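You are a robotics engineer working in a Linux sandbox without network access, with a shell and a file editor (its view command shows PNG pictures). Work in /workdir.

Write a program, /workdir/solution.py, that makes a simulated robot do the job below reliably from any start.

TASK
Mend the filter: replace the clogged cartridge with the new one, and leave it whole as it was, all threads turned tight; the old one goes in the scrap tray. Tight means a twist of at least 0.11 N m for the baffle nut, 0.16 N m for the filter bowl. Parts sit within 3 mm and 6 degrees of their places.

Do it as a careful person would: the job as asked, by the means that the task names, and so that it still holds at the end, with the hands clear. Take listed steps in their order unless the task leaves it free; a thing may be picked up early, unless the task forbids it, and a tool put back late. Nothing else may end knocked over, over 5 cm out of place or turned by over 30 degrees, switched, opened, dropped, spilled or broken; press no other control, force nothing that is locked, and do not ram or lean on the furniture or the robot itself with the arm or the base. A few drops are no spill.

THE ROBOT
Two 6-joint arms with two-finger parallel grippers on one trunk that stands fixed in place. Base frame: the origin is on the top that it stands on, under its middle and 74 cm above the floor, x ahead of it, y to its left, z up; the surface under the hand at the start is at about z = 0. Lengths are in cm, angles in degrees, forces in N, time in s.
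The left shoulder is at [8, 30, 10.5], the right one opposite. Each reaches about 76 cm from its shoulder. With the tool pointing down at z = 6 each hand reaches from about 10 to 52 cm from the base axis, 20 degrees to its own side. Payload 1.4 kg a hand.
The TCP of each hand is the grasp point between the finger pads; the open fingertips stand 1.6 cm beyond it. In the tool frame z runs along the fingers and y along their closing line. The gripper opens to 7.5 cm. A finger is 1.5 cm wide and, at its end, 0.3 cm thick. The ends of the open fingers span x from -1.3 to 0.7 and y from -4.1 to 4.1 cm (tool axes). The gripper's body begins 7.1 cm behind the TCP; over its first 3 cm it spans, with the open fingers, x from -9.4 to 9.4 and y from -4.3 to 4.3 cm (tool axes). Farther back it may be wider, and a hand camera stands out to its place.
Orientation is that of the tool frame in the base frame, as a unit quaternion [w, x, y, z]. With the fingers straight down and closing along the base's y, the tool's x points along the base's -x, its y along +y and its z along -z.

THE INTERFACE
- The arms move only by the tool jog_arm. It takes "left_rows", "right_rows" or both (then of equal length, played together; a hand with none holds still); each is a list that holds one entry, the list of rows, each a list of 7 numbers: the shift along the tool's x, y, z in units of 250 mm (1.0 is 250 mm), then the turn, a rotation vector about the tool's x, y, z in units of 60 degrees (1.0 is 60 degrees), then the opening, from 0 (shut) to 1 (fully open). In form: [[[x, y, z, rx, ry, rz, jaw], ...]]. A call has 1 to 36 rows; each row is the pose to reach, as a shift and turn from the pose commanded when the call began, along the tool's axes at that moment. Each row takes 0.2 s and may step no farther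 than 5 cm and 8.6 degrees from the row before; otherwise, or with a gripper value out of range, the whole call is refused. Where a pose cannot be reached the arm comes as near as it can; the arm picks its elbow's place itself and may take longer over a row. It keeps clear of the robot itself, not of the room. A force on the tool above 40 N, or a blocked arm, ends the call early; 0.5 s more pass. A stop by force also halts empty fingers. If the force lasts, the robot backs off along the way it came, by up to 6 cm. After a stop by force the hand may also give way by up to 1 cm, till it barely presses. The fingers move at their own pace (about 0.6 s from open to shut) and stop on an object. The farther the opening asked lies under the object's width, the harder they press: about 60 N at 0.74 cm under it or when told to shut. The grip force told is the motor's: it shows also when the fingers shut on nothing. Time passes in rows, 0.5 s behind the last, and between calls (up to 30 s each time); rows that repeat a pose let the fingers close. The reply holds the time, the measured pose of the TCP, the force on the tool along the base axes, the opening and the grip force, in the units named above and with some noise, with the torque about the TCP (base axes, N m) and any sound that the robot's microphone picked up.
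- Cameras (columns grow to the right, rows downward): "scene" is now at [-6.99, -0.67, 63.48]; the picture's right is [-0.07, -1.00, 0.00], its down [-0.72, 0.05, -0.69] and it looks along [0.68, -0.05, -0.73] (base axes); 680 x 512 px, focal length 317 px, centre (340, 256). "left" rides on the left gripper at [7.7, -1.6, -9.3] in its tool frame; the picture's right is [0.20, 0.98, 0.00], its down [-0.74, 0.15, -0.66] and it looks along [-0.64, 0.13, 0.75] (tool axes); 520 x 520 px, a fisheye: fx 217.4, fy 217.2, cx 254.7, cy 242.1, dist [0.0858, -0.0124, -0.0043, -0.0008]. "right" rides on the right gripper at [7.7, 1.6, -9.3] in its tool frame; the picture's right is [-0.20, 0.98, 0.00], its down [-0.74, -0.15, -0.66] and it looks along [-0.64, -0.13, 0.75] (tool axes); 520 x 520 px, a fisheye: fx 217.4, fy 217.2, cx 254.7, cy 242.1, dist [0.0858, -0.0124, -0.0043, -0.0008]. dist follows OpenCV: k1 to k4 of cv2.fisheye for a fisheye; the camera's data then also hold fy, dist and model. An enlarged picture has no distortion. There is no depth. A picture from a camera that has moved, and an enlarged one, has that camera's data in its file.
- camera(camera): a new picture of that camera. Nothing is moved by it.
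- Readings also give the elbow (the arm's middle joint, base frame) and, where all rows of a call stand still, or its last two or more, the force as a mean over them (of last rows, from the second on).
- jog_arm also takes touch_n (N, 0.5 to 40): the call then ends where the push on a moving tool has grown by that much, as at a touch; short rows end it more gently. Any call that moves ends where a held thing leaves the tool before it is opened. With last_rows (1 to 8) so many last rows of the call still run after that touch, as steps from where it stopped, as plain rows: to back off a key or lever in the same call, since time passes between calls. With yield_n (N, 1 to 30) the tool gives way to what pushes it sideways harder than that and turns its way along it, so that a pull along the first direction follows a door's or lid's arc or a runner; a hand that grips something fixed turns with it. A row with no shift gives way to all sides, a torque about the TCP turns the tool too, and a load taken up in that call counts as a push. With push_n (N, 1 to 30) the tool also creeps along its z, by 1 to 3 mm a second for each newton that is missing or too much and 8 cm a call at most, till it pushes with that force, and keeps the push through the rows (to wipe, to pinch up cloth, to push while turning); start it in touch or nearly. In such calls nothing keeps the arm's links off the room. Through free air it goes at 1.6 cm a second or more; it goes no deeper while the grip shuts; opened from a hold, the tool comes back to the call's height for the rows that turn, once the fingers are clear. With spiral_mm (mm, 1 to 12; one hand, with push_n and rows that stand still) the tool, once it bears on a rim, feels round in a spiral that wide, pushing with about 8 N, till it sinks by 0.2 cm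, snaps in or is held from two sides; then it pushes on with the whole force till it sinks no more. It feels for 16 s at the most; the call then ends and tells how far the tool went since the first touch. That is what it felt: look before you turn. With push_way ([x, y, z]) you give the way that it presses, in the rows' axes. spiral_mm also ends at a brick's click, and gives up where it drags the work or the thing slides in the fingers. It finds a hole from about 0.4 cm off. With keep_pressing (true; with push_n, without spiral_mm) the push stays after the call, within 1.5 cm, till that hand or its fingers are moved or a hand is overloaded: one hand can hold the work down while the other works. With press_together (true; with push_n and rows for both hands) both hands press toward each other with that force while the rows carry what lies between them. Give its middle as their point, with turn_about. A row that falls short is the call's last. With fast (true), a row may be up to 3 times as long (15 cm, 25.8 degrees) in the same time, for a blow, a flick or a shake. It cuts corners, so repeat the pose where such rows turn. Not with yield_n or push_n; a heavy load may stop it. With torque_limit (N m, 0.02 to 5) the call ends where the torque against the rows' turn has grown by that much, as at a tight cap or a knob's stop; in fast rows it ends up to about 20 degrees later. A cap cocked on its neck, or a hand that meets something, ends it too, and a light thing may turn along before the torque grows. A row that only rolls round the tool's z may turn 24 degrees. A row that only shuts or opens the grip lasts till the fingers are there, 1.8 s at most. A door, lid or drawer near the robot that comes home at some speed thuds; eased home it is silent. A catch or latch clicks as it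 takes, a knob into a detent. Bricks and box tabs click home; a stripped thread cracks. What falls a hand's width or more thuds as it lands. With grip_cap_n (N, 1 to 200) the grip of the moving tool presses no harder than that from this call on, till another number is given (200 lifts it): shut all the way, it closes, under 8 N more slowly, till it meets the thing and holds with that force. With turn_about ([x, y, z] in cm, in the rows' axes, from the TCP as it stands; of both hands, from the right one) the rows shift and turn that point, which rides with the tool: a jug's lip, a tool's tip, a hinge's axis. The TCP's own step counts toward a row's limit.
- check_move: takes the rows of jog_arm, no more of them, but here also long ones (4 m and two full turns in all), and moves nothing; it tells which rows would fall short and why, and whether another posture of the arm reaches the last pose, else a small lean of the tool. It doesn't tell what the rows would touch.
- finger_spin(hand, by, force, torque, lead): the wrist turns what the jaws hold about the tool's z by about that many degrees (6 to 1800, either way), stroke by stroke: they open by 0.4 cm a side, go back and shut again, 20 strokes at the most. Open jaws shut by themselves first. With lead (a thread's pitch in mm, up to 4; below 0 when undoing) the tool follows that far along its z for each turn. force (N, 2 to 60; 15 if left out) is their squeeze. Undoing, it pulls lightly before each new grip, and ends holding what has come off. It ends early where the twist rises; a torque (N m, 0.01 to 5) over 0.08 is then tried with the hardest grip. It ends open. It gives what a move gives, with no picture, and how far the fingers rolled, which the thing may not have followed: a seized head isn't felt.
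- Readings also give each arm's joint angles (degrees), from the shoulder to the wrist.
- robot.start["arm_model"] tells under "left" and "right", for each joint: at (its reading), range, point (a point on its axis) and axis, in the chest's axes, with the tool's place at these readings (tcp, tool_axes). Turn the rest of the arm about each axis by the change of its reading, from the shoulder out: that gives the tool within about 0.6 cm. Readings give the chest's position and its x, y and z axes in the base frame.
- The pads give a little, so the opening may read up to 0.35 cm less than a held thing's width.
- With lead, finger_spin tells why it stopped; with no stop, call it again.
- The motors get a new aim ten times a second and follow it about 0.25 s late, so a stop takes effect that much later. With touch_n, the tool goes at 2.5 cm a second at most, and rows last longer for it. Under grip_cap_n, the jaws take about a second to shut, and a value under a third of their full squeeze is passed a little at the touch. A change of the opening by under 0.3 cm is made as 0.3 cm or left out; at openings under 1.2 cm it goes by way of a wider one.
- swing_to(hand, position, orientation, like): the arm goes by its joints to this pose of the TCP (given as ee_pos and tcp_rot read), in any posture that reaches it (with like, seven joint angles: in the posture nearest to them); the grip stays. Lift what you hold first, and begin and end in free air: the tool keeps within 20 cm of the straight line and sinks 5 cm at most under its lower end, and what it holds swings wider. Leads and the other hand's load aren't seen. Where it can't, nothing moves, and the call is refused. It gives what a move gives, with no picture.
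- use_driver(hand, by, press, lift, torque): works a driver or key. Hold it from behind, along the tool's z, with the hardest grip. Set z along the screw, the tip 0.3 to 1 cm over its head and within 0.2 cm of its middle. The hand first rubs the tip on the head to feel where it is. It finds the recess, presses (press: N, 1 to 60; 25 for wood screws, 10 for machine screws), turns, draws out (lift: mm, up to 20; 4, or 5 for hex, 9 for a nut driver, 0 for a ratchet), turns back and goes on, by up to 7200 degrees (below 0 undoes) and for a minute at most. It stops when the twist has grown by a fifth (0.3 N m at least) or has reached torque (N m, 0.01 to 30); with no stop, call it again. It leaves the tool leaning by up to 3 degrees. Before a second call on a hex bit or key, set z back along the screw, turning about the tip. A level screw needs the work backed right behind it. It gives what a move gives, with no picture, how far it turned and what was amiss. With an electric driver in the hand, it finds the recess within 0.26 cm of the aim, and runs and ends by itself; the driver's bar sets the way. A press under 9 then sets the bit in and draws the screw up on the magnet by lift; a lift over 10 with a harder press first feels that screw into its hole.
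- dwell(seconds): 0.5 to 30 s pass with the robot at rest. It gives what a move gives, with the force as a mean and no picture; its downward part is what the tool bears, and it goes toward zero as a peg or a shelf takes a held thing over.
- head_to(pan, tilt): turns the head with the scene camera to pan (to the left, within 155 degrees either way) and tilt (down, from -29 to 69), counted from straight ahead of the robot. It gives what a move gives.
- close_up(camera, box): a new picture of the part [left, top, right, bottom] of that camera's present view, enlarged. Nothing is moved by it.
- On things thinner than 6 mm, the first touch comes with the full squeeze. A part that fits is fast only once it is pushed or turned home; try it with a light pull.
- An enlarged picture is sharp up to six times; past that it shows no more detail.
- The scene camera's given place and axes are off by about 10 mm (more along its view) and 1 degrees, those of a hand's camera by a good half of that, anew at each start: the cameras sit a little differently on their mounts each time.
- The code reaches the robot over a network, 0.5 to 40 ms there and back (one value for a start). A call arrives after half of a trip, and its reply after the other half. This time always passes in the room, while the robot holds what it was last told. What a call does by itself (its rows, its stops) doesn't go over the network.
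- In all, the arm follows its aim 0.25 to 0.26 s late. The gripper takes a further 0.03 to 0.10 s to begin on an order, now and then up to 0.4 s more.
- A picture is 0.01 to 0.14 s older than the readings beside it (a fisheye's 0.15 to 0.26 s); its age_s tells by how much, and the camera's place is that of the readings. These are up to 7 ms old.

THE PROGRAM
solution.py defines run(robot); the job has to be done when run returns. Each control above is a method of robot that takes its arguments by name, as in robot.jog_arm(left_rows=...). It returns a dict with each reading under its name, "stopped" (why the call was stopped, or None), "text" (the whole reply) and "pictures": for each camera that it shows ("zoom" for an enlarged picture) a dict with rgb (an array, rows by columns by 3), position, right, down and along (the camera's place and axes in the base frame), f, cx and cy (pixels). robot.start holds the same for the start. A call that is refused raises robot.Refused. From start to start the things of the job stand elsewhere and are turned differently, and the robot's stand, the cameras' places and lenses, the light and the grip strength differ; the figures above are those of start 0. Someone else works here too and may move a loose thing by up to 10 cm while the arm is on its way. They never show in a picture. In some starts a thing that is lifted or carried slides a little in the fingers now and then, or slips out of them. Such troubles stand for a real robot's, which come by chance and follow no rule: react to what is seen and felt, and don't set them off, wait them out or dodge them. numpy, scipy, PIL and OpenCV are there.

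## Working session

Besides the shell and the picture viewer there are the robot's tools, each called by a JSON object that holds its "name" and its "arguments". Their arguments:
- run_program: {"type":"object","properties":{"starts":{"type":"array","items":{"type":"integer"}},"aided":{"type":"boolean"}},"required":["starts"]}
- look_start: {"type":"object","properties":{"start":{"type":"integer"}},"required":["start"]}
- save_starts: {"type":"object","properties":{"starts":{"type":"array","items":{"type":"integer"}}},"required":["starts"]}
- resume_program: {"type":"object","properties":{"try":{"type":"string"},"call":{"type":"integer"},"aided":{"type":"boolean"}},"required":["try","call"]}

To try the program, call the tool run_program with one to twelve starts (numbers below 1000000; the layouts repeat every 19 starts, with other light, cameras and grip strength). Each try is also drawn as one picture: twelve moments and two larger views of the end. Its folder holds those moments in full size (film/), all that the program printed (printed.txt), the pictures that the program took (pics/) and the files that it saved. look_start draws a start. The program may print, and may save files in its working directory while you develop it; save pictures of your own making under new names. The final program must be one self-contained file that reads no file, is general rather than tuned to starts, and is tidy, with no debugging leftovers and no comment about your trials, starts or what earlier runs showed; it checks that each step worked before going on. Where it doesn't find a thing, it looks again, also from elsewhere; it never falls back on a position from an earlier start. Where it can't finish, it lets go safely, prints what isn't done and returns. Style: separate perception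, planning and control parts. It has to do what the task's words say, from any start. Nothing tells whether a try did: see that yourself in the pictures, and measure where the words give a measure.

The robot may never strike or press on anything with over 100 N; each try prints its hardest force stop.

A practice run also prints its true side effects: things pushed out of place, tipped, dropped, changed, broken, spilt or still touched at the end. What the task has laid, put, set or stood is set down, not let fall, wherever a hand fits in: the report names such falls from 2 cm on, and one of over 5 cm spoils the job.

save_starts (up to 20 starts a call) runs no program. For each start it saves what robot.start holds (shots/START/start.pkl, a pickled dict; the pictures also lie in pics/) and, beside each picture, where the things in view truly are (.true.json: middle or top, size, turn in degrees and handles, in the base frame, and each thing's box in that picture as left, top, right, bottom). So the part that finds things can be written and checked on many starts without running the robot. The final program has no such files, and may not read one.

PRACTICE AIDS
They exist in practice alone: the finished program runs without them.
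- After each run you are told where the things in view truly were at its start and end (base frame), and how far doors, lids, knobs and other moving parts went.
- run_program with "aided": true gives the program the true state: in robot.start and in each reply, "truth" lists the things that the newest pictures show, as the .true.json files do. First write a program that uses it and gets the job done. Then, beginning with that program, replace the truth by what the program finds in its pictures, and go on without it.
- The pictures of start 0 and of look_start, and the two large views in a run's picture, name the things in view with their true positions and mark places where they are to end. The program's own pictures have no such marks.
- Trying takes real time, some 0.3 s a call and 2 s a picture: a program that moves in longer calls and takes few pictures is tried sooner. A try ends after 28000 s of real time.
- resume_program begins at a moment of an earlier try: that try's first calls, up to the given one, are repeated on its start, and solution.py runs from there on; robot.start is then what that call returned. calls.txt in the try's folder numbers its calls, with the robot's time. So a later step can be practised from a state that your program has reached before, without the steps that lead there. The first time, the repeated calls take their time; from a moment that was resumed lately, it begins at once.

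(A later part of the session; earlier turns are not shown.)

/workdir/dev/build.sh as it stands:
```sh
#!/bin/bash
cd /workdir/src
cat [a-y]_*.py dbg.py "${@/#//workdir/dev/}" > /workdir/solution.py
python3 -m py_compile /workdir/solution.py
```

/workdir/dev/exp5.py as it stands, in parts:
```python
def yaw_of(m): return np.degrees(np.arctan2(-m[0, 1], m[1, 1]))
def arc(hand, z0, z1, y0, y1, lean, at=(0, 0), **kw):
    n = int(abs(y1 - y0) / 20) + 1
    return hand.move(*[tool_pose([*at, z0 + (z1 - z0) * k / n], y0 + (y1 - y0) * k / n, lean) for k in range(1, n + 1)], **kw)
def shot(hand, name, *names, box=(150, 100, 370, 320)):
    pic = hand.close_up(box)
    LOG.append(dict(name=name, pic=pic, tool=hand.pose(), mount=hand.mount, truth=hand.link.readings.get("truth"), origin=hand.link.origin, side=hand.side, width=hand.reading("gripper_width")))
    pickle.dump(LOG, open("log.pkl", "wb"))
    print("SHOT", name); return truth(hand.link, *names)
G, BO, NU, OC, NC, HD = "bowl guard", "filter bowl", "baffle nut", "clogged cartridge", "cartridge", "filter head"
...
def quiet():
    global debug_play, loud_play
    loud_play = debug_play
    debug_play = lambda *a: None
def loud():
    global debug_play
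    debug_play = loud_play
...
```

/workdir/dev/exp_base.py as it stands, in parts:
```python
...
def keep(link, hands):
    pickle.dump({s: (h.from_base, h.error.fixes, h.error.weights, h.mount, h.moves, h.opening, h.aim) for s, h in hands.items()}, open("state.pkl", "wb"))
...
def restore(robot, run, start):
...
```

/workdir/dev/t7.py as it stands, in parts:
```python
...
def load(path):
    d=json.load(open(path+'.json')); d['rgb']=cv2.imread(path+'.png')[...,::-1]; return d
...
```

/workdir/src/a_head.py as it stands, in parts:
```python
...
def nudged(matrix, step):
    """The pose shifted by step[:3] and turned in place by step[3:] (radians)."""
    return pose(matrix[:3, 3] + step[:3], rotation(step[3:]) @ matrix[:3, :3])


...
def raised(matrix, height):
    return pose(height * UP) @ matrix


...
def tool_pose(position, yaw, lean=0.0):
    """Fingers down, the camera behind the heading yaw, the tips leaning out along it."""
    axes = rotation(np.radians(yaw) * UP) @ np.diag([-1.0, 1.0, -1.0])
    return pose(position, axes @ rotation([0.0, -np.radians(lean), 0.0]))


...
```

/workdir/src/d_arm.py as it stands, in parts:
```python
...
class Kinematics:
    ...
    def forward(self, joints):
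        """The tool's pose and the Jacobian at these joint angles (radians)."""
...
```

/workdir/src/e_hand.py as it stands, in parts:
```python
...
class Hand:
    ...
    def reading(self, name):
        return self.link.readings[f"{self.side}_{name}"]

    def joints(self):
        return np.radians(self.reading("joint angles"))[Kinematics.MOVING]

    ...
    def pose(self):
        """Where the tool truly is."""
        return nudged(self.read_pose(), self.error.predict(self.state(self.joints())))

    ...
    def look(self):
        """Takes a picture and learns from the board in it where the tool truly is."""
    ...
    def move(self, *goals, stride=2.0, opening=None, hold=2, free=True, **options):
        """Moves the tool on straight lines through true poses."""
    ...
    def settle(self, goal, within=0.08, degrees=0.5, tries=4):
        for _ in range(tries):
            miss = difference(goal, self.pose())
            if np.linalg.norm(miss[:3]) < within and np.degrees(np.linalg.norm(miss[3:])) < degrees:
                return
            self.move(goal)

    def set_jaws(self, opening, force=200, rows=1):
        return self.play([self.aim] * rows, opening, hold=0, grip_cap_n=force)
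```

```bash
cd /workdir && cat dev/t6.py dev/t7.py dev/t8.py dev/t9.py dev/showlog.py dev/mont.py; ls runs/019_start5 runs/019_start5/film; cat start0/pics/000_scene.json; ls shots/5 shots/5/pics; python3 -c "
import json;print(json.dumps(json.load(open('shots/5/pics/000_scene.true.json')))[:5000])"
```

```text
import sys;sys.path.insert(0,'/workdir')
from solution import *
from scipy.spatial import cKDTree
import itertools
def frustum(a,b,n=8,m=(6,3)):
    P=[]
    for t in np.linspace(0,1,n):
        x0,x1,y0,y1,z=np.array(a)*(1-t)+np.array(b)*t
        nx=max(2,int((x1-x0)/1.0)+1);ny=max(2,int(abs(y1-y0)/1.0)+1)
        for x in np.linspace(x0,x1,nx):
            for y in np.linspace(y0,y1,ny): P.append([x,y,z])
    return np.array(P)
def cloud(w,side):
    P=[]
    for s in(-1,1):
        P.append(frustum((-.6,.7,s*w/2,s*(w/2+.35),1.6),(-9.5,.7,s*w/2,s*(w/2+2.7),-5.4)))
    e=max(w/2+2.7,7-w/2,4.3)
    P.append(frustum((-9.5,.7,-e,e,-5.8),(-9.5,.7,-e,e,-7.1),2));P.append(frustum((-9.5,.7,-4.3,4.3,-8.3),(-9.5,.7,-4.3,4.3,-8.3),1))
    P.append(frustum((-7.4,-1.4,-3,3,-9),(-7.4,-1.4,-3,3,-24),10))
    y=-1.6 if side=='left' else 1.6
    P.append(frustum((6,9.4,y-1.6,y+1.6,-7.7),(6,9.4,y-1.6,y+1.6,-11),3));P.append(np.linspace([-1,0,-12],[7,y,-9.3],8))
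    return np.vstack(P)
d=pickle.load(open('../shots/0/start.pkl','rb'))
def kin(side,f): return Kinematics(d['arm_model'][side],pose(np.array(d['chest position'])-[*f,0]))
def margin(k,T):
    q=k.home.copy();v=T[:3,3]-22*T[:3,2]-k.points[0];q[0]=np.arctan2(v[1],v[0])*k.axes[0,2]
    q=k.solve(T,q)
    if q is None: return -99,None
    return min(np.degrees(np.minimum(q-k.low,k.high-q)).min(),np.degrees(q[2])-40),q
if __name__=='__main__':
  for f in [(34,-1),(29,-1),(34,4),(34,14),(29,14)]:
    for gs,ns in (('left','right'),('right','left')):
        kg,kn=kin(gs,f),kin(ns,f);sg=-1 if gs=='left' else 1;G=[];N=[]
        cg,cn=cloud(5.2,gs),cloud(.7,ns)
        for h in range(30,121,15):
            for l in (15,30,45,55,65):
                T=tool_pose([0,0,9.7],sg*h,l);m,q=margin(kg,T)
                if m>6: P=np.vstack([transform(T,cg),transform(raised(T,1.5),cg)]);G.append((sg*h,l,m,cKDTree(P),P))
            for l in (15,30,45,60,75,90):
              for roll in (0,90,-90):
                T=tool_pose([0,0,13.3],-sg*h,l)@pose([0,0,-.9],rotation([0,0,np.radians(roll)]));m,q=margin(kn,T)
                if m>6: N.append((-sg*h,l,roll,m,transform(T,cn)))
        R=[]
        for g in G:
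            for n in N:
                A=np.vstack([g[4],n[4]]);leaf=((11.5+0.5*A[:,2]-A[:,0])*0.89).min()
                R.append((round(min(g[3].query(n[4])[0].min(),leaf),1),g[0],g[1],round(g[2]),'|',n[0],n[1],n[2],round(n[3])))
        R.sort(reverse=True);print(f,'guard:',gs)
        for r in [r for r in R if r[7]==0][:3]+[r for r in R if r[7]!=0][:2]: print('    ',*r)
import sys;sys.path.insert(0,'/workdir')
from solution import *
import json,time
def load(path):
    d=json.load(open(path+'.json')); d['rgb']=cv2.imread(path+'.png')[...,::-1]; return d
def draw(view,part,P,col,img=None,S=2):
    if img is None:
        img=cv2.resize(np.clip(view.rgb*1.3,0,255).astype(np.uint8),None,fx=S,fy=S,interpolation=cv2.INTER_CUBIC)
        m=cv2.resize(np.uint8(view.hidden),None,fx=S,fy=S,interpolation=0)>0; img[m,0]=np.minimum(img[m,0].astype(int)+40,255)
    pts,_=part.outline(transform(inverse(P),view.pose[:3,3])[None])
    for p in view.project(transform(P,pts[0])):
        cv2.circle(img,tuple(np.int32(np.round(((p+.5)*S-.5)*16)).tolist()),20,col,-1,cv2.LINE_AA,4)
    return img
def sheet(ims,cols,size=520):
    ims=[cv2.resize(i,(size,size),interpolation=cv2.INTER_AREA) for i in ims]
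    while len(ims)%cols: ims.append(ims[0]*0)
    cv2.imwrite('/workdir/pics/m.png',np.vstack([np.hstack(ims[i:i+cols]) for i in range(0,len(ims),cols)])[...,::-1])
if __name__=='__main__':
    L=pickle.load(open('/workdir/runs/008_start5/log.pkl','rb'))
    ims=[]
    fm={s:load(f'/workdir/runs/008_start5/pics/000_{s}') for s in('left','right')}
    for e in L:
        if e['name'] not in('nipple pre','guard pre','above'): continue
        for pic in (dict(fm[e['side']],rgb=e['view']),e['zoom']):
            v=View(pic,e['tool']@e['mount']); v.hide_fingers(e['tool'],e['width'])
            t=time.time();P,s=fit_part(v,GUARD,pose([0,0,5]),[2.5,2.5,1.5,0,0])
            print(e['name'],P[:3,3].round(2),round(s,2),round(time.time()-t,2))
            ims.append(draw(v,GUARD,P,(0,255,0),draw(v,GUARD,pose([0,0,5]),(255,0,0))))
    sheet(ims,3)
import sys,re;sys.path.insert(0,'/workdir');sys.path.insert(0,'/workdir/dev')
from t6 import *
X=[];Y=[]
for run in ('008','012','013','011'):
    for l in open(f'/workdir/runs/{run}_start5/printed.txt'):
        m=re.match(r'\s+([lr]) t\d+ \d+ \[(\S+) (\S+) (\S+) yaw (\S+) lean (\S+) side (\S+)\] lag \[(\S+) (\S+) (\S+) \| (\S+) (\S+) (\S+)\] F \[(.*?)\] Tz (\S+)',l)
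        if not m or 'out of reach' in l: continue
        v=list(map(float,m.groups()[1:12+0]));g=m.groups()
        side='left' if g[0]=='l' else 'right'
        T=tool_pose([float(x) for x in g[1:4]],float(g[4]),float(g[5]));lag=np.array([float(x) for x in g[7:13]]);lag[3:]=np.radians(lag[3:])
        F=np.array([float(x) for x in g[13].split()])
        if run!='013' or np.linalg.norm(F)<5: continue
        k=kin(side,(34,14));_,q=margin(k,T)
        q2=k.solve(nudged(T,-lag),q);J=k.forward(q)[1]
        dq=q-q2; tau=J[:3].T@F/100
        print(side[0],np.degrees(dq).round(1),tau.round(2))
        X.append(dq);Y.append(tau)
X=np.array(X);Y=np.array(Y)
print((X*Y).sum(0)/(X*X).sum(0))
from t6 import *
np.set_printoptions(linewidth=200)
for f in [(34,-1),(29,-1),(34,4),(29,4),(34,9),(34,14),(29,14)]:
  for side in ('left','right'):
    k=kin(side,f);d=-k.points[0,:2];h=np.degrees(np.arctan2(d[1],d[0]))
    out=[]
    for z in (7,10.5,13.5,15):
        r=[]
        for dy in (-90,-45,0,45,90):
            m,q=margin(k,tool_pose([0,0,z],h+dy,0)); r.append('%3.0f'%m)
        out.append(' '.join(r))
    print(f,side[0],'%4.0f d=%.0f'%(h,np.hypot(*d)),' | '.join(out))
import sys;sys.path.insert(0,'/workdir/dev')
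from t7 import *
L=pickle.load(open(f'/workdir/runs/{sys.argv[1]}/log.pkl','rb'))
idx=[int(a) for a in sys.argv[3:]] or range(len(L))
ims=[]
for i in idx:
    e=L[i];im=np.ascontiguousarray(np.clip(e['pic']['rgb']*1.25,0,255).astype(np.uint8))
    cv2.putText(im,f"{i} {e['name']}",(5,18),0,.6,(255,255,0),1);ims.append(im)
sheet(ims,int(sys.argv[2]),min(520,1600//int(sys.argv[2])))
import sys
from PIL import Image, ImageDraw
def mont(fs,out,cols=4,size=None):
    ims=[Image.open(f).convert('RGB') for f in fs]
    if size: ims=[i.resize((size,int(i.height*size/i.width))) for i in ims]
    w=max(i.width for i in ims);h=max(i.height for i in ims)
    W=Image.new('RGB',(w*min(cols,len(ims)),h*((len(ims)+cols-1)//cols)))
    for k,i in enumerate(ims):
        ImageDraw.Draw(i).text((3,3),'/'.join(fs[k].split('/')[-3::2]),fill=(255,255,0))
        W.paste(i,(w*(k%cols),h*(k//cols)))
    W.save(out)
if __name__=='__main__':
    mont(sys.argv[3:],'/workdir/pics/m.png',int(sys.argv[1]),int(sys.argv[2]))
runs/019_start5:
calls.txt
film
film.png
log.pkl
pics
printed.txt
solution.py
state.pkl

runs/019_start5/film:
00_557s.png
01_588s.png
02_619s.png
03_692s.png
04_731s.png
05_770s.png
06_815s.png
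07_859s.png
08_904s.png
09_1007s.png
10_1062s.png
11_1074s.png
{"position": [-6.99, -0.67, 63.48], "right": [-0.0745, -0.9972, 0.0], "down": [-0.7248, 0.0542, -0.6868], "along": [0.6849, -0.0512, -0.7268], "f": 316.6, "cx": 340.0, "cy": 256.0, "age_s": 0.043}shots/5:
pics
start.pkl

shots/5/pics:
000_left.json
000_left.png
000_left.true.json
000_right.json
000_right.png
000_right.true.json
000_scene.json
000_scene.png
000_scene.true.json
{"time_s": 0.0, "things": [{"name": "cartridge", "centre": [30.3, 26.2, 2.5], "size": [2.6, 2.6, 3.4], "yaw": 45.0, "tilt": 0, "foot_top_z": [0.8, 4.2], "box": [312, 243, 323, 257]}, {"name": "baffle nut", "centre": [34.0, 14.0, 9.0], "size": [3.2, 3.2, 1.5], "yaw": -90.0, "tilt": 0, "foot_top_z": [8.3, 9.8], "box": [360, 234, 372, 242]}, {"name": "filter bowl", "centre": [34.0, 14.0, 9.0], "size": [4.4, 4.4, 9.4], "yaw": -90.0, "tilt": 0, "foot_top_z": [4.3, 13.7], "box": [357, 226, 375, 253]}, {"name": "bowl guard", "centre": [34.0, 14.0, 7.9], "size": [5.2, 5.2, 5.8], "yaw": -90.0, "tilt": 0, "foot_top_z": [5.0, 10.8], "box": [355, 227, 377, 257]}, {"name": "clogged cartridge", "centre": [34.0, 14.0, 6.6], "size": [2.6, 2.6, 3.4], "yaw": -90.0, "tilt": 0, "foot_top_z": [4.9, 8.3]}, {"name": "scrap tray", "top": [38.5, -3.5, 1.2], "size": [10.4, 7.9], "yaw": -90.0}, {"name": "yellow cloth", "centre": [26.6, -33.0, 1.7], "corners": [[21.8, -42.1, 0.1], [34.6, -38.5, 0.1], [36.7, -30.4, 0.8], [21.7, -22.9, 0.1]], "top_z": 5.5, "own_corners": [[36.7, -30.4, 0.8], [34.6, -38.5, 0.1], [21.4, -36.5, 0.1], [21.7, -22.9, 0.1]], "lies_open": 0.29, "box": [497, 310, 594, 399]}, {"name": "filter head", "centre": [34.0, 14.0, 5.2], "size": [8.0, 5.2, 8.7], "yaw": -90.0, "tilt": 0, "foot_top_z": [0.8, 9.5], "box": [349, 244, 379, 266]}, {"name": "filter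 service board", "centre": [34.0, 14.0, 1.0], "size": [50.0, 22.0, 1.9], "yaw": -90.0, "tilt": 0, "foot_top_z": [0.0, 1.9], "box": [268, 207, 460, 329]}, {"name": "filter leaflet", "centre": [58.2, 7.7, 13.3], "size": [42.0, 19.3, 26.5], "yaw": -93.0, "tilt": 0, "foot_top_z": [0.0, 26.5], "box": [336, 103, 525, 254]}, {"name": "scrap tray", "centre": [38.5, -3.5, 2.2], "size": [11.0, 8.5, 2.8], "yaw": -90.0, "tilt": 0, "foot_top_z": [0.8, 3.6], "box": [406, 244, 455, 285]}, {"name": "grey t-shirt", "centre": [30.7, 61.7, 4.4], "corners": [[23.2, 68.0, 6.1], [23.6, 52.7, 0.3], [45.5, 55.2, 0.7], [40.8, 70.2, 0.2]], "top_z": 14.4, "own_corners": [[31.6, 52.3, 0.4], [28.8, 62.7, 0.2], [43.6, 53.6, 1.2], [24.8, 54.8, 0.1]], "lies_open": 0.12, "neck": [34.0, 72.7, 0.4], "box": [168, 172, 231, 243]}]}
```

```bash
cd /workdir && cat runs/019_start5/printed.txt | tail -80; tail -100 runs/019_start5/calls.txt | cut -c1-220
```

```text
0.02 0.07 0.01 0.02 0.02 0.06 0.03 0.03 0.05 0.03 0.01 0.04 0.03 SHOT nut turned
   TRUE baffle nut [0.  0.  9.1] y 137.0 t 0 [8.4, 9.9]
   TRUE filter head [0.  0.  5.2] y -91.0 t 0 [0.8, 9.5]
25:0.06 19:0.02 13:0.05 6:0.06 0:0.07 -6:0.04 -11:0.04 -18:0.03 -24:0.03 -30:0.05 -36:0.00 -42:0.01 -48:0.05 -54:0.01 -60:0.04 -66:0.02 -72:0.04 -78:0.06 -84:0.01 -90:0.01
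24:0.04 18:-0.01 12:0.01 6:0.06 0:0.04 -6:0.07 -12:0.00 -18:0.04 -24:0.07 -30:0.06 -36:0.07 -42:0.04 -47:0.13 -53:0.23 -58:0.27
SHOT nut tight
   TRUE baffle nut [0.  0.  9.1] y -71.0 t 0 [8.3, 9.8]
   TRUE filter head [0.  0.  5.2] y -91.0 t 0 [0.8, 9.5]
  l t894 1 [-0.03 0.26 10.52 y-60 l15 s0] lag [0.11 0.01 -0.07|-0.2 -0.3 0.2] F -1 -0 -0.4 Tz 0.03 w 5.06 0 j4 61 
  l t896 5 [-0.01 0.31 15.43 y-60 l15 s0] lag [0.01 0.05 -0.09|-0.1 -0.2 -0.0] F -3 1 -0.9 Tz -0.02 w 5.06 0 j4 72 
  l t898 7 [-0.04 -0.12 15.10 y-30 l15 s-0] lag [-0.04 -0.12 0.10|-0.2 0.4 -0.4] F -0 -0 -0.1 Tz -0.02 w 5.06 0 j4 70 
fix surprise [-0.01 -0.05 0.00|0.1 -0.1 0.1] sd [0.03 0.04 0.02]
SHOT nut done
   TRUE baffle nut [0. 0. 9.] y -71.0 t 0 [8.3, 9.8]
   TRUE filter head [0.  0.  5.2] y -91.0 t 0 [0.8, 9.5]
  l t899 1 [0.00 -0.11 15.10 y-30 l15 s-0] lag [0.01 -0.09 0.10|-0.2 0.4 -0.3] F -1 0 -0.5 Tz 0.01 w 7.45 0 j4 70 
  l t902 13 [5.29 19.52 15.33 y-20 l15 s0] lag [-0.01 0.12 0.13|0.4 -0.4 0.3] F -3 -0 -1.6 Tz 0.02 w 7.45 0 j4 72 
SHOT bowl above
   TRUE filter bowl [ 5.3 19.5  5.5] y -13.0 t 0 [0.8, 10.2]
  l t904 8 [5.25 19.27 5.09 y-20 l15 s-0] lag [-0.05 -0.13 -0.11|-0.3 0.1 -0.2] F -1 -0 0.7 Tz -0.01 w 7.45 0 j4 49 
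  l t905 3 [5.34 19.34 5.22 y-20 l15 s-0] lag [0.04 -0.06 0.02|-0.3 0.2 -0.2] F -2 -0 -0.4 Tz 0.0 w 7.45 0 j4 49 
  l t908 1 [5.36 19.38 5.22 y-20 l15 s0] lag [0.06 -0.02 0.02|0.1 0.1 -0.1] F -0 0 -0.2 Tz 0.0 w 4.3 22 j4 49 
SHOT bowl held
   TRUE filter bowl [ 5.3 19.4  5.5] y -13.0 t 0 [0.8, 10.2]
  l t912 19 [-0.26 -0.00 15.17 y-30 l15 s-0] lag [-0.26 -0.00 -0.03|-0.1 0.0 -0.3] F -2 1 -1.9 Tz -0.04 w 4.3 22 j4 70 
fix surprise [-0.02 -0.06 0.00|-0.0 -0.0 -0.0] sd [0.03 0.04 0.02]
  l t913 3 [0.13 0.02 14.91 y-30 l15 s-0] lag [0.12 0.01 -0.09|-0.1 0.0 0.1] F -2 1 -1.6 Tz 0.01 w 4.3 22 j4 69 
  l t914 3 [0.08 -0.01 15.02 y-30 l15 s-0] lag [0.08 -0.01 0.02|-0.2 -0.1 0.1] F 2 -1 0.4 Tz -0.02 w 4.3 21 j4 69 
  l t916 3 [-0.02 -0.02 15.00 y-30 l15 s0] lag [-0.03 -0.03 0.01|0.2 0.1 -0.2] F -2 1 -1.7 Tz 0.01 w 4.3 22 j4 70 
SHOT bowl over
   TRUE filter bowl [ 0.1  0.1 15.3] y -23.0 t 0 [10.5, 20.0]
   TRUE filter head [0.  0.  5.2] y -91.0 t 0 [0.8, 9.5]
  l t918 9 [-0.02 0.04 10.42 y-30 l15 s-0] lag [-0.01 0.03 0.22|-0.1 0.0 -0.0] F 1 -0 0.9 Tz 0.02 w 4.3 22 j4 59 
  l t919 3 [-0.03 0.04 9.94 y-30 l15 s-0] lag [-0.03 0.04 0.04|-0.1 0.0 -0.0] F 0 0 0.9 Tz -0.02 w 4.3 21 j4 58 
SHOT bowl low
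   TRUE filter bowl [ 0.   0.1 10.2] y -23.0 t 0 [5.5, 14.9]
   TRUE filter head [0.  0.  5.2] y -91.0 t 0 [0.8, 9.5]
  l t920 6 [-0.08 -0.06 9.35 y-30 l15 s0] lag [-0.06 -0.06 0.95|-0.1 -0.2 -0.1] F -2 1 -2.2 Tz -0.01 w 4.3 21 j4 56 stopped in row 3 (left hand): the force on the tool changed by as much as was asked; the commanded pose now lies on the row's line, as far along as th
SHOT bowl down
   TRUE filter bowl [0.  0.  9.6] y -23.0 t 0 [4.9, 14.3]
   TRUE filter head [0.  0.  5.2] y -90.0 t 0 [0.8, 9.5]
  l t924 14 [-0.06 0.16 9.30 y-89 l15 s-0] lag [-0.06 0.16 0.09|0.4 0.3 0.9] F -3 1 4.0 Tz 0.06 w 4.3 21 j4 65 
SHOT bowl turned
   TRUE filter bowl [0.  0.1 9.6] y -82.0 t 0 [4.9, 14.3]
   TRUE filter head [0.  0.1 5.2] y -90.0 t 0 [0.8, 9.5]
0.05 0.03 0.03 0.00 0.10 0.05 0.06 SHOT bowl turned
   TRUE filter bowl [0.  0.1 9.1] y 162.0 t 0 [4.4, 13.9]
   TRUE filter head [0.  0.  5.2] y -91.0 t 0 [0.8, 9.5]
24:0.05 18:0.01 12:0.06 6:0.03 0:0.05 -6:0.04 -12:0.08 -18:0.04 -24:0.06 -30:0.07 -36:0.05 -42:0.06 -48:0.02 -54:0.06 -60:0.03 -66:0.07 -71:0.10 -78:0.06 -84:0.06 -90:0.04
24:0.02 18:0.06 12:0.07 6:0.00 0:0.05 -6:0.00 -12:0.09 -17:0.15 -23:0.20 -29:0.26 -34:0.27 -39:0.50
SHOT bowl tight
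   TRUE filter bowl [0. 0. 9.] y -25.0 t 0 [4.3, 13.7]
   TRUE filter head [0.  0.  5.2] y -91.0 t 0 [0.8, 9.5]
485 886.8 s jog_arm
486 888.1 s jog_arm
487 889.5 s jog_arm
488 890.8 s jog_arm
489 892.1 s jog_arm
490 893.5 s jog_arm
491 893.5 s close_up
492 894.4 s jog_arm
493 895.9 s jog_arm
494 897.9 s jog_arm
495 897.9 s camera
496 898.0 s close_up
497 898.9 s jog_arm
498 902.0 s jog_arm
499 902.0 s close_up
500 904.2 s jog_arm
501 905.3 s jog_arm
502 907.6 s jog_arm
503 907.6 s close_up
504 912.0 s jog_arm
505 912.0 s camera
506 913.2 s jog_arm
507 914.3 s jog_arm
508 915.5 s jog_arm
509 915.5 s close_up
510 917.8 s jog_arm
511 919.0 s jog_arm
512 919.0 s close_up
513 920.1 s jog_arm
514 920.2 s close_up
515 923.5 s jog_arm
516 923.5 s close_up
517 924.9 s jog_arm
518 930.0 s jog_arm
519 931.6 s jog_arm
520 936.7 s jog_arm
521 937.6 s jog_arm
522 942.8 s jog_arm
523 944.5 s jog_arm
524 949.7 s jog_arm
525 950.6 s jog_arm
526 955.8 s jog_arm
527 957.5 s jog_arm
528 962.7 s jog_arm
529 963.6 s jog_arm
530 968.8 s jog_arm
531 970.3 s jog_arm
532 975.5 s jog_arm
533 976.4 s jog_arm
534 981.5 s jog_arm
535 983.1 s jog_arm
536 988.2 s jog_arm
537 989.4 s jog_arm
538 994.5 s jog_arm
539 996.2 s jog_arm
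540 1001.4 s jog_arm
541 1002.3 s jog_arm
542 1007.5 s jog_arm
543 1009.2 s jog_arm
544 1014.4 s jog_arm
545 1014.4 s close_up
546 1015.3 s jog_arm
547 1020.5 s jog_arm
548 1022.2 s jog_arm
549 1023.8 s jog_arm
550 1025.3 s jog_arm
551 1026.8 s jog_arm
552 1028.1 s jog_arm
553 1029.5 s jog_arm
554 1031.0 s jog_arm
555 1032.5 s jog_arm
556 1033.8 s jog_arm
557 1035.2 s jog_arm
558 1036.7 s jog_arm
559 1038.0 s jog_arm
560 1039.3 s jog_arm
561 1040.7 s jog_arm
562 1042.0 s jog_arm
563 1043.3 s jog_arm
564 1044.7 s jog_arm
565 1046.0 s jog_arm
566 1047.3 s jog_arm
567 1048.7 s jog_arm
568 1050.0 s jog_arm
569 1050.9 s jog_arm
570 1056.1 s jog_arm
571 1057.8 s jog_arm
572 1059.1 s jog_arm
573 1060.5 s jog_arm
574 1061.8 s jog_arm
575 1063.1 s jog_arm
576 1064.4 s jog_arm
577 1065.8 s jog_arm
578 1067.1 s jog_arm
579 1068.6 s jog_arm
580 1070.0 s jog_arm
581 1071.3 s jog_arm
582 1072.6 s jog_arm
583 1073.9 s jog_arm
584 1074.0 s close_up
```

View /workdir/start0/pics/000_scene.png

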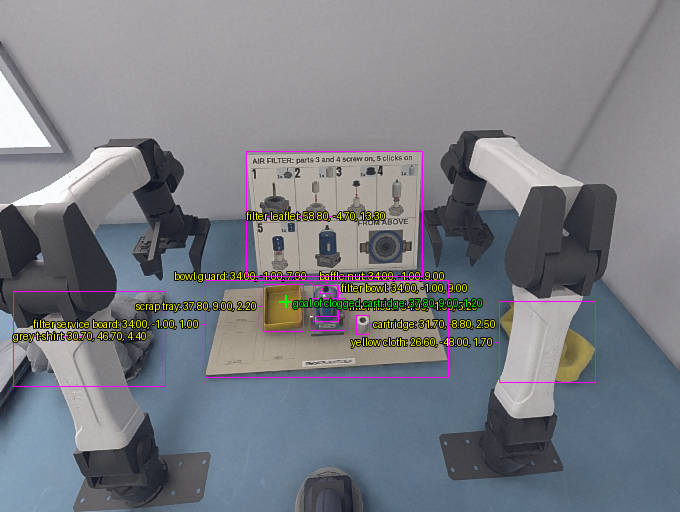

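```bash
cd /workdir && cat runs/020_start5/printed.txt | cut -c1-260; ls runs/020_start5; tail -3 runs/020_start5/calls.txt; grep -n "bowl" runs/019_start5/solution.py | tail -20; tail -45 runs/019_start5/solution.py
```

```text
SHOT start
   TRUE baffle nut [0.  0.  9.1] y -55.0 t 0 [8.3, 9.8]
   TRUE filter bowl [0.  0.  9.6] y -23.0 t 0 [4.9, 14.3]
   TRUE filter head [0.  0.  5.2] y -90.0 t 0 [0.8, 9.5]
SHOT back
   TRUE baffle nut [0. 0. 9.] y -53.0 t 0 [8.3, 9.8]
   TRUE filter bowl [0.  0.  9.6] y -19.0 t 0 [4.9, 14.3]
   TRUE filter head [0.  0.  5.2] y -89.0 t 0 [0.8, 9.5]
SHOT up
   TRUE baffle nut [0.7 0.1 9.3] y -54.0 t 5 [8.3, 10.2]
   TRUE filter bowl [ 0.8  0.1 11.1] y -34.0 t 1 [6.3, 15.8]
   TRUE filter head [0.4 0.1 5.4] y -90.0 t 5 [0.8, 9.9]
fix surprise [0.03 0.04 -0.02|-0.1 0.1 -0.1] sd [0.03 0.04 0.02]
SHOT nut
   TRUE baffle nut [0.  0.1 9. ] y -54.0 t 0 [8.3, 9.8]
   TRUE filter head [0.  0.1 5.2] y -90.0 t 0 [0.8, 9.5]
25:0.08 20:0.16 14:0.17 8:0.29 3:0.34 -3:0.38
SHOT nut tight
   TRUE baffle nut [0.  0.  9.1] y -76.0 t 0 [8.3, 9.8]
   TRUE filter head [0.  0.  5.2] y -91.0 t 0 [0.8, 9.5]
SHOT nut done
   TRUE baffle nut [0. 0. 9.] y -76.0 t 0 [8.3, 9.8]
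   TRUE filter head [0.  0.  5.2] y -91.0 t 0 [0.8, 9.5]
SHOT bowl low
   TRUE baffle nut [0.2 0.  9.1] y -76.0 t 2 [8.3, 9.9]
   TRUE filter bowl [ 0.7 -0.3 10.2] y -71.0 t 13 [5.0, 15.5]
  l t979 3 [0.04 -0.01 9.74 y-30 l15 s-0] lag [0.04 -0.01 0.03|-0.3 -0.4 -0.1] F 0 0 4.7 Tz 0.01 w 4.28 21 j4 57 
SHOT bowl down
   TRUE baffle nut [0.3 0.  9.1] y -76.0 t 2 [8.3, 10.0]
   TRUE filter bowl [ 0.7 -0.3 10. ] y -71.0 t 13 [4.8, 15.3]
  l t981 3 [-0.02 -0.01 9.61 y-30 l15 s-0] lag [-0.02 -0.01 0.10|-0.3 -0.4 -0.3] F 1 -0 9.0 Tz 0.01 w 4.28 21 j4 56 
SHOT bowl down
   TRUE baffle nut [0.3 0.  9.1] y -76.0 t 2 [8.3, 10.0]
   TRUE filter bowl [ 0.7 -0.3  9.9] y -71.0 t 13 [4.7, 15.2]
  l t982 3 [-0.03 -0.00 9.57 y-30 l15 s-0] lag [-0.02 -0.00 0.26|-0.3 -0.4 -0.1] F -0 1 12.2 Tz 0.0 w 4.28 20 j4 56 
SHOT bowl down
   TRUE baffle nut [0.3 0.  9.1] y -76.0 t 2 [8.3, 10.0]
   TRUE filter bowl [ 0.7 -0.3  9.9] y -71.0 t 13 [4.7, 15.2]
  l t983 3 [-0.04 -0.03 9.53 y-30 l15 s-0] lag [-0.03 -0.03 0.42|-0.3 -0.4 -0.3] F -2 1 15.2 Tz 0.02 w 4.28 21 j4 56 
SHOT bowl down
   TRUE baffle nut [0.3 0.  9.1] y -76.0 t 2 [8.3, 9.9]
   TRUE filter bowl [ 0.7 -0.3  9.9] y -71.0 t 13 [4.7, 15.2]
  l t984 3 [-0.09 0.01 9.47 y-30 l16 s-0] lag [-0.09 0.01 0.56|-0.3 -0.5 -0.1] F -3 2 17.5 Tz 0.04 w 4.28 21 j4 56 
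SHOT bowl down
   TRUE baffle nut [0.2 0.  9.1] y -75.0 t 1 [8.3, 9.9]
   TRUE filter bowl [ 0.6 -0.3  9.9] y -71.0 t 12 [4.7, 15.1]
  l t988 14 [-0.06 0.23 9.43 y-89 l14 s-0] lag [-0.05 0.23 0.23|0.8 0.0 0.7] F -0 2 11.2 Tz 0.01 w 4.28 20 j4 65 
SHOT bowl turned
   TRUE baffle nut [0. 0. 9.] y -76.0 t 0 [8.3, 9.8]
   TRUE filter bowl [ 0.1 -0.4  9.8] y -130.0 t 10 [4.6, 14.9]
calls.txt
film
film.png
log.pkl
pics
printed.txt
solution.py
563 984.1 s close_up
564 987.5 s jog_arm
565 987.5 s close_up
338:GUARD = Part("bowl guard", ((2.6, 0.0, 5.8),), lambda colours: -warmth(colours) / 0.5)
626:ALL = ("bowl guard", "filter bowl", "baffle nut", "cartridge", "clogged cartridge", "filter head")
708:G, BO, NU, OC, NC, HD = "bowl guard", "filter bowl", "baffle nut", "clogged cartridge", "cartridge", "filter head"
746:    A.move(raised(g, 10)); shot(A, "bowl above", BO); A.move(g); A.settle(g); A.set_jaws(0, 25); shot(A, "bowl held", BO)
748:    A.move(raised(g, 10.5), raised(p, 6.5)); A.look(); A.settle(raised(p, 6.3)); shot(A, "bowl over", BO, HD)
749:    A.move(raised(p, 1.5), stride=0.8); A.settle(raised(p, 1.2)); shot(A, "bowl low", BO, HD)
750:    A.move(raised(p, -0.3), stride=0.4, touch_n=4); shot(A, "bowl down", BO, HD)
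752:    arc(A, z, z - 0.03, -30, -90, 15, free=False); shot(A, "bowl turned", BO, HD)
758:    shot(A, "bowl turned", BO, HD)
760:    shot(A, "bowl tight", BO, HD)
def loud():
    global debug_play
    debug_play = loud_play
def creep(A, z, lean, depth, limit, opening, force):
    for k in range(3):
        A.set_jaws(opening); arc2(A, z, z, yaw_of(A.pose()), 30, lean, depth); A.set_jaws(0, force)
        line = []
        for y in range(30, -90, -6):
            r = arc2(A, z, z, y, y - 6, lean, depth, free=False, hold=3)
            line.append("%.0f:%.2f" % (yaw_of(A.pose()), A.reading("torque")[2]) + (" " + extras(r) if extras(r) else ""))
            if A.reading("torque")[2] > limit: print(*line); return
        print(*line)

def run(robot):
    link, hands = restore(robot, "018_start5", 5)
    A, B = hands["left"], hands["right"]
    z = 9.95
    quiet()
    for k in range(13):
        A.set_jaws(4); arc2(A, z, z, -90, 30, 15, 1.1); A.set_jaws(0, 25)
        r = arc2(A, z, z - 0.033, 30, -90, 15, 1.1, free=False); z -= 0.033
        print("%.2f" % A.reading("torque")[2], end=" ")
    shot(A, "nut turned", NU, HD)
    creep(A, z, 15, 1.1, 0.26, 4, 25)
    shot(A, "nut tight", NU, HD)
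    loud()
    A.set_jaws(5); A.move(raised(A.pose(), 5)); A.move(tool_pose([0, 0, 15], -30, 15)); A.look(); shot(A, "nut done", NU, HD)
    A.set_jaws(7.5)
    g = tool_pose([5.3, 19.4, 5.2], -20, 15)
    A.move(raised(g, 10)); shot(A, "bowl above", BO); A.move(g); A.settle(g); A.set_jaws(0, 25); shot(A, "bowl held", BO)
    p = tool_pose([0, 0, 8.7], -30, 15)
    A.move(raised(g, 10.5), raised(p, 6.5)); A.look(); A.settle(raised(p, 6.3)); shot(A, "bowl over", BO, HD)
    A.move(raised(p, 1.5), stride=0.8); A.settle(raised(p, 1.2)); shot(A, "bowl low", BO, HD)
    A.move(raised(p, -0.3), stride=0.4, touch_n=4); shot(A, "bowl down", BO, HD)
    z = 9.25
    arc(A, z, z - 0.03, -30, -90, 15, free=False); shot(A, "bowl turned", BO, HD)
    quiet()
    for k in range(7):
        A.set_jaws(6); arc(A, z, z, -90, 30, 15); A.set_jaws(0, 25)
        r = arc(A, z, z - 0.067, 30, -90, 15, free=False); z -= 0.067
        print("%.2f" % A.reading("torque")[2], end=" ")
    shot(A, "bowl turned", BO, HD)
    creep(A, z, 15, 0, 0.33, 6, 25)
    shot(A, "bowl tight", BO, HD)
    keep(link, hands)
```

```bash
cd /workdir && ls runs/019_start5/pics | tail -30; for f in $(ls runs/019_start5/pics/*.true.json | tail -14); do python3 - "$f" <<'E'
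import json,sys
d=json.load(open(sys.argv[1]))
print(sys.argv[1][-22:], d.get('time_s'), [(t['name'][:8],t.get('centre'),t.get('yaw')) for t in d['things'] if t['name'] in('baffle nut','filter bowl','cartridge')])
E
done
```

```text
453_zoom.json
453_zoom.png
510_zoom.json
510_zoom.png
553_zoom.json
553_zoom.png
557_left.json
557_left.png
558_zoom.json
558_zoom.png
561_zoom.json
561_zoom.png
566_zoom.json
566_zoom.png
568_left.json
568_left.png
572_zoom.json
572_zoom.png
575_zoom.json
575_zoom.png
577_zoom.json
577_zoom.png
579_zoom.json
579_zoom.png
610_zoom.json
610_zoom.png
650_zoom.json
650_zoom.pngls: cannot access 'runs/019_start5/pics/*.true.json': No such file or directory
```

```bash
cd /workdir && python3 - <<'E'
import pickle
L=pickle.load(open('runs/019_start5/log.pkl','rb'))
for e in L:
    print(e['name'],[(t['name'][:9],t.get('centre'),t.get('yaw'),t.get('tilt')) for t in e['truth'] if t['name'] in('baffle nut','filter bowl','cartridge','filter head')])
E
cat > dev/exp6.py <<'E'

def run(robot):
    link, hands = restore(robot, "019_start5", 5)
    A, B = hands["left"], hands["right"]
    shot(A, "start", NU, BO, HD)
    q = tool_pose([0, 0, 8.7], -30, 15)
    for dz in (1.1, 1.0, 0.9, 0.8, 0.7, 0.6, 0.5, 0.4):
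        A.move(raised(q, dz), free=False); shot(A, "bowl down", NU, BO)
    arc(A, 9.15, 9.1, -30, -90, 15, free=False); shot(A, "bowl turned", BO, NU)
E
dev/build.sh exp_base.py exp5.py exp6.py
```

```text
nut turned [('cartridge', [34.0, 14.0, 6.6], 29.0, 0), ('baffle nu', [34.0, 14.0, 9.1], 137.0, 0), ('filter bo', [39.3, 33.5, 5.5], -13.0, 0), ('filter he', [34.0, 14.0, 5.2], -91.0, 0)]
nut tight [('cartridge', [34.0, 14.0, 6.6], 28.0, 0), ('baffle nu', [34.0, 14.0, 9.1], -71.0, 0), ('filter bo', [39.3, 33.5, 5.5], -13.0, 0), ('filter he', [34.0, 14.0, 5.2], -91.0, 0)]
nut done [('cartridge', [34.0, 14.0, 6.6], 29.0, 0), ('baffle nu', [34.0, 14.0, 9.0], -71.0, 0), ('filter bo', [39.3, 33.5, 5.5], -13.0, 0), ('filter he', [34.0, 14.0, 5.2], -91.0, 0)]
bowl above [('cartridge', [34.0, 14.0, 6.6], 29.0, 0), ('baffle nu', [34.0, 14.0, 9.0], -71.0, 0), ('filter bo', [39.3, 33.5, 5.5], -13.0, 0), ('filter he', [34.0, 14.0, 5.2], -91.0, 0)]
bowl held [('cartridge', [34.0, 14.0, 6.6], 29.0, 0), ('baffle nu', [34.0, 14.0, 9.0], -71.0, 0), ('filter bo', [39.3, 33.4, 5.5], -13.0, 0), ('filter he', [34.0, 14.0, 5.2], -91.0, 0)]
bowl over [('cartridge', [34.0, 14.0, 6.6], 29.0, 0), ('baffle nu', [34.0, 14.0, 9.0], -71.0, 0), ('filter bo', [34.1, 14.1, 15.3], -23.0, 0), ('filter he', [34.0, 14.0, 5.2], -91.0, 0)]
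bowl low [('cartridge', [34.0, 14.0, 6.6], 29.0, 0), ('baffle nu', [34.0, 14.0, 9.0], -71.0, 0), ('filter bo', [34.0, 14.1, 10.2], -23.0, 0), ('filter he', [34.0, 14.0, 5.2], -91.0, 0)]
bowl down [('cartridge', [34.0, 14.0, 6.6], 31.0, 0), ('baffle nu', [34.0, 14.0, 9.1], -55.0, 0), ('filter bo', [34.0, 14.0, 9.6], -23.0, 0), ('filter he', [34.0, 14.0, 5.2], -90.0, 0)]
bowl turned [('cartridge', [34.0, 14.1, 6.6], 31.0, 0), ('baffle nu', [34.0, 14.1, 9.1], -55.0, 0), ('filter bo', [34.0, 14.1, 9.6], -82.0, 0), ('filter he', [34.0, 14.1, 5.2], -90.0, 0)]
bowl turned [('cartridge', [34.1, 14.0, 6.6], 30.0, 0), ('baffle nu', [34.0, 14.1, 9.1], -56.0, 0), ('filter bo', [34.0, 14.1, 9.1], 162.0, 0), ('filter he', [34.0, 14.0, 5.2], -91.0, 0)]
bowl tight [('cartridge', [34.0, 14.0, 6.6], 30.0, 0), ('baffle nu', [34.0, 14.0, 9.1], -56.0, 0), ('filter bo', [34.0, 14.0, 9.0], -25.0, 0), ('filter he', [34.0, 14.0, 5.2], -91.0, 0)]
```

{"name": "resume_program", "arguments": {"try": "019_start5", "call": 512, "aided": true}}

```text
start 5: the program ran to its end; ended at 932 s after 19 calls; force stops 0; side effects: filter bowl is still touched; picture: runs/021_start5/film.png
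truly, at the start (base frame, cm): cartridge middle [30.3, 26.2, 2.5], turned 45.0 degrees; baffle nut middle [34.0, 14.0, 9.0], turned -90.0 degrees; filter bowl middle [34.0, 14.0, 9.0], turned -90.0 degrees; bowl guard middle [34.0, 14.0, 7.9], turned -90.0 degrees; clogged cartridge middle [34.0, 14.0, 6.6], turned -90.0 degrees; scrap tray top [38.5, -3.5, 1.2], turned -90.0 degrees; yellow cloth middle [26.6, -33.0, 1.7], its own corners [[36.7, -30.4, 0.8], [34.6, -38.5, 0.1], [21.4, -36.5, 0.1], [21.7, -22.9, 0.1]], 29% lying open; filter head middle [34.0, 14.0, 5.2], turned -90.0 degrees; filter service board middle [34.0, 14.0, 1.0], turned -90.0 degrees; filter leaflet middle [58.2, 7.7, 13.3], turned -93.0 degrees; scrap tray middle [38.5, -3.5, 2.2], turned -90.0 degrees; grey t-shirt middle [30.7, 61.7, 4.4], its own corners (two of the hem, then the upper outer ends) [[31.6, 52.3, 0.4], [28.8, 62.7, 0.2], [43.6, 53.6, 1.2], [24.8, 54.8, 0.1]], the middle of its top edge [34.0, 72.7, 0.4], 12% lying open
truly, at the end (base frame, cm): cartridge middle [34.0, 14.0, 6.6], turned 30.0 degrees; baffle nut middle [34.0, 14.0, 9.0], turned -70.0 degrees; filter bowl middle [34.0, 14.0, 9.6], turned -82.0 degrees; bowl guard middle [29.1, 34.4, 3.7], turned -60.0 degrees; clogged cartridge middle [38.8, -3.5, 2.9], turned -101.0 degrees; scrap tray top [38.5, -3.5, 1.2], turned -90.0 degrees; filter head middle [34.0, 14.0, 5.2], turned -90.0 degrees; filter service board middle [34.0, 14.0, 1.0], turned -90.0 degrees; scrap tray middle [38.5, -3.5, 2.2], turned -90.0 degrees; filter leaflet middle [58.2, 7.7, 13.3], turned -93.0 degrees; yellow cloth middle [26.6, -33.0, 1.7], its own corners [[36.7, -30.4, 0.8], [34.6, -38.5, 0.1], [21.4, -36.5, 0.1], [21.7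, -22.9, 0.1]], 29% lying open
SHOT start
   TRUE baffle nut [0. 0. 9.] y -71.0 t 0 [8.3, 9.8]
   TRUE filter bowl [ 0.   0.1 10.2] y -23.0 t 0 [5.5, 14.9]
   TRUE filter head [0.  0.  5.2] y -91.0 t 0 [0.8, 9.5]
  l t920 3 [-0.04 -0.00 9.84 y-30 l15 s-0] lag [-0.04 -0.00 0.04|-0.0 0.0 -0.1] F 0 0 0.0 Tz -0.02 w 4.3 22 j4 58 
SHOT bowl down
   TRUE baffle nut [0. 0. 9.] y -71.0 t 0 [8.3, 9.8]
   TRUE filter bowl [ 0.   0.1 10.1] y -23.0 t 0 [5.4, 14.8]
  l t921 3 [-0.04 -0.02 9.65 y-30 l15 s-0] lag [-0.04 -0.02 -0.05|-0.0 0.0 -0.1] F -0 1 -0.3 Tz 0.03 w 4.3 21 j4 57 
SHOT bowl down
   TRUE baffle nut [0. 0. 9.] y -71.0 t 0 [8.3, 9.8]
   TRUE filter bowl [0.  0.1 9.9] y -23.0 t 0 [5.2, 14.6]
  l t922 3 [-0.03 0.01 9.59 y-30 l15 s-0] lag [-0.03 0.01 -0.01|-0.0 0.0 -0.0] F 0 1 0.5 Tz 0.03 w 4.3 22 j4 57 
SHOT bowl down
   TRUE baffle nut [0. 0. 9.] y -71.0 t 0 [8.3, 9.8]
   TRUE filter bowl [0.  0.1 9.8] y -23.0 t 0 [5.1, 14.6]
  l t924 3 [-0.05 -0.04 9.42 y-30 l15 s-0] lag [-0.05 -0.04 -0.08|-0.2 -0.0 -0.0] F 1 -1 0.5 Tz 0.01 w 4.3 22 j4 57 
SHOT bowl down
   TRUE baffle nut [0. 0. 9.] y -70.0 t 0 [8.3, 9.8]
   TRUE filter bowl [0.  0.1 9.7] y -23.0 t 0 [5.0, 14.4]
  l t925 3 [-0.04 -0.01 9.35 y-30 l15 s-0] lag [-0.04 -0.01 -0.05|-0.2 0.1 -0.0] F -0 -0 1.5 Tz 0.01 w 4.3 22 j4 57 
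SHOT bowl down
   TRUE baffle nut [0.  0.1 9.1] y -70.0 t 0 [8.3, 9.8]
   TRUE filter bowl [0.  0.1 9.6] y -23.0 t 0 [4.9, 14.3]
  l t926 3 [-0.03 -0.04 9.31 y-30 l15 s-0] lag [-0.03 -0.04 0.01|-0.0 0.0 0.0] F -1 -0 5.5 Tz -0.03 w 4.3 22 j4 56 
SHOT bowl down
   TRUE baffle nut [0. 0. 9.] y -70.0 t 0 [8.3, 9.8]
   TRUE filter bowl [0.  0.  9.6] y -23.0 t 0 [4.9, 14.3]
  l t927 3 [-0.03 -0.04 9.31 y-30 l15 s-0] lag [-0.03 -0.04 0.11|-0.0 0.0 0.0] F -1 -0 5.0 Tz -0.02 w 4.3 22 j4 56 
SHOT bowl down
   TRUE baffle nut [0. 0. 9.] y -70.0 t 0 [8.3, 9.8]
   TRUE filter bowl [0.  0.  9.6] y -23.0 t 0 [4.9, 14.3]
  l t928 3 [-0.04 -0.03 9.26 y-30 l15 s-0] lag [-0.04 -0.03 0.16|-0.1 -0.1 0.0] F -1 -0 10.3 Tz 0.0 w 4.3 22 j4 56 
SHOT bowl down
   TRUE baffle nut [0. 0. 9.] y -70.0 t 0 [8.3, 9.8]
   TRUE filter bowl [0.  0.  9.6] y -23.0 t 0 [4.9, 14.3]
  l t932 14 [-0.06 0.12 9.27 y-89 l15 s-0] lag [-0.06 0.12 0.17|0.3 0.0 0.9] F -2 -0 7.8 Tz 0.05 w 4.3 21 j4 65 
SHOT bowl turned
   TRUE baffle nut [0. 0. 9.] y -70.0 t 0 [8.3, 9.8]
   TRUE filter bowl [0.  0.  9.6] y -82.0 t 0 [4.9, 14.3]
```

```bash
cd /workdir && tail -1 runs/021_start5/calls.txt; cat > dev/exp6.py <<'E'
K = np.array([300, 300, 300, 18, 13, 13.])
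def loaded(hand, goal, force):
    """true-pose command at which the tool, pushing with force, stands at goal"""
    q = hand.joints(); T, J = hand.arm.forward(q)
    dq = (J[:3].T @ force / 100) / K
    return nudged(goal, J @ dq)

def run(robot):
    link, hands = restore(robot, "019_start5", 5)
    A, B = hands["left"], hands["right"]
    z = 9.27
    for k in range(10):
        quiet(); A.set_jaws(6); arc(A, z, z, yaw_of(A.pose()), 30, 15); A.set_jaws(0, 25); loud()
        r = arc(A, z, z - 0.067, 30, -90, 15, free=False, torque_limit=0.15); z -= 0.067
        if r["stopped"]: break
    shot(A, "bowl turned", BO, NU)
    y = yaw_of(A.pose())
    for k in range(8):
        arc(A, z, z, y, y - 5, 15, free=False, hold=3); y -= 5
        if A.reading("torque")[2] > 0.33: break
    shot(A, "bowl tight", BO, NU, HD)
    A.set_jaws(7.5); A.move(raised(A.pose(), 9)); shot(A, "bowl left", BO, NU, HD)
    g = tool_pose([-4.9, 20.4, 5.7], 0, 22)
    A.move(raised(g, 11)); A.look(); A.move(raised(g, 5)); shot(A, "guard above", G); A.move(g); A.settle(g); A.set_jaws(0, 30); shot(A, "guard held", G)
    p = tool_pose([0, 0, 9.9], -30, 22)
    A.move(raised(g, 14), raised(p, 9.8)); A.look(); A.settle(raised(p, 9.5)); shot(A, "guard over", G, BO)
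    A.move(raised(p, 1.5), stride=0.8); A.settle(raised(p, 1.2)); shot(A, "guard low", G, BO, HD)
    for dz in (0.8, 0.5, 0.3, 0.1):
        A.move(raised(p, dz), free=False)
    shot(A, "guard down", G, BO, NU, HD)
    A.set_jaws(0, 200)
    for f in (4, 8, 12, 16, 20, 24, 28, 32):
        r = A.move(loaded(A, p, np.array([0, 0, -f])), free=False, stride=0.3); shot(A, "press", G, BO, NU)
        if "heard" in r["text"]: break
    A.move(p, free=False); A.set_jaws(7.5); A.move(raised(p, 8)); shot(A, "end", G, BO, NU, HD)
    keep(link, hands)
E
dev/build.sh exp_base.py exp5.py exp6.py
```

```text
531 931.7 s close_up
```

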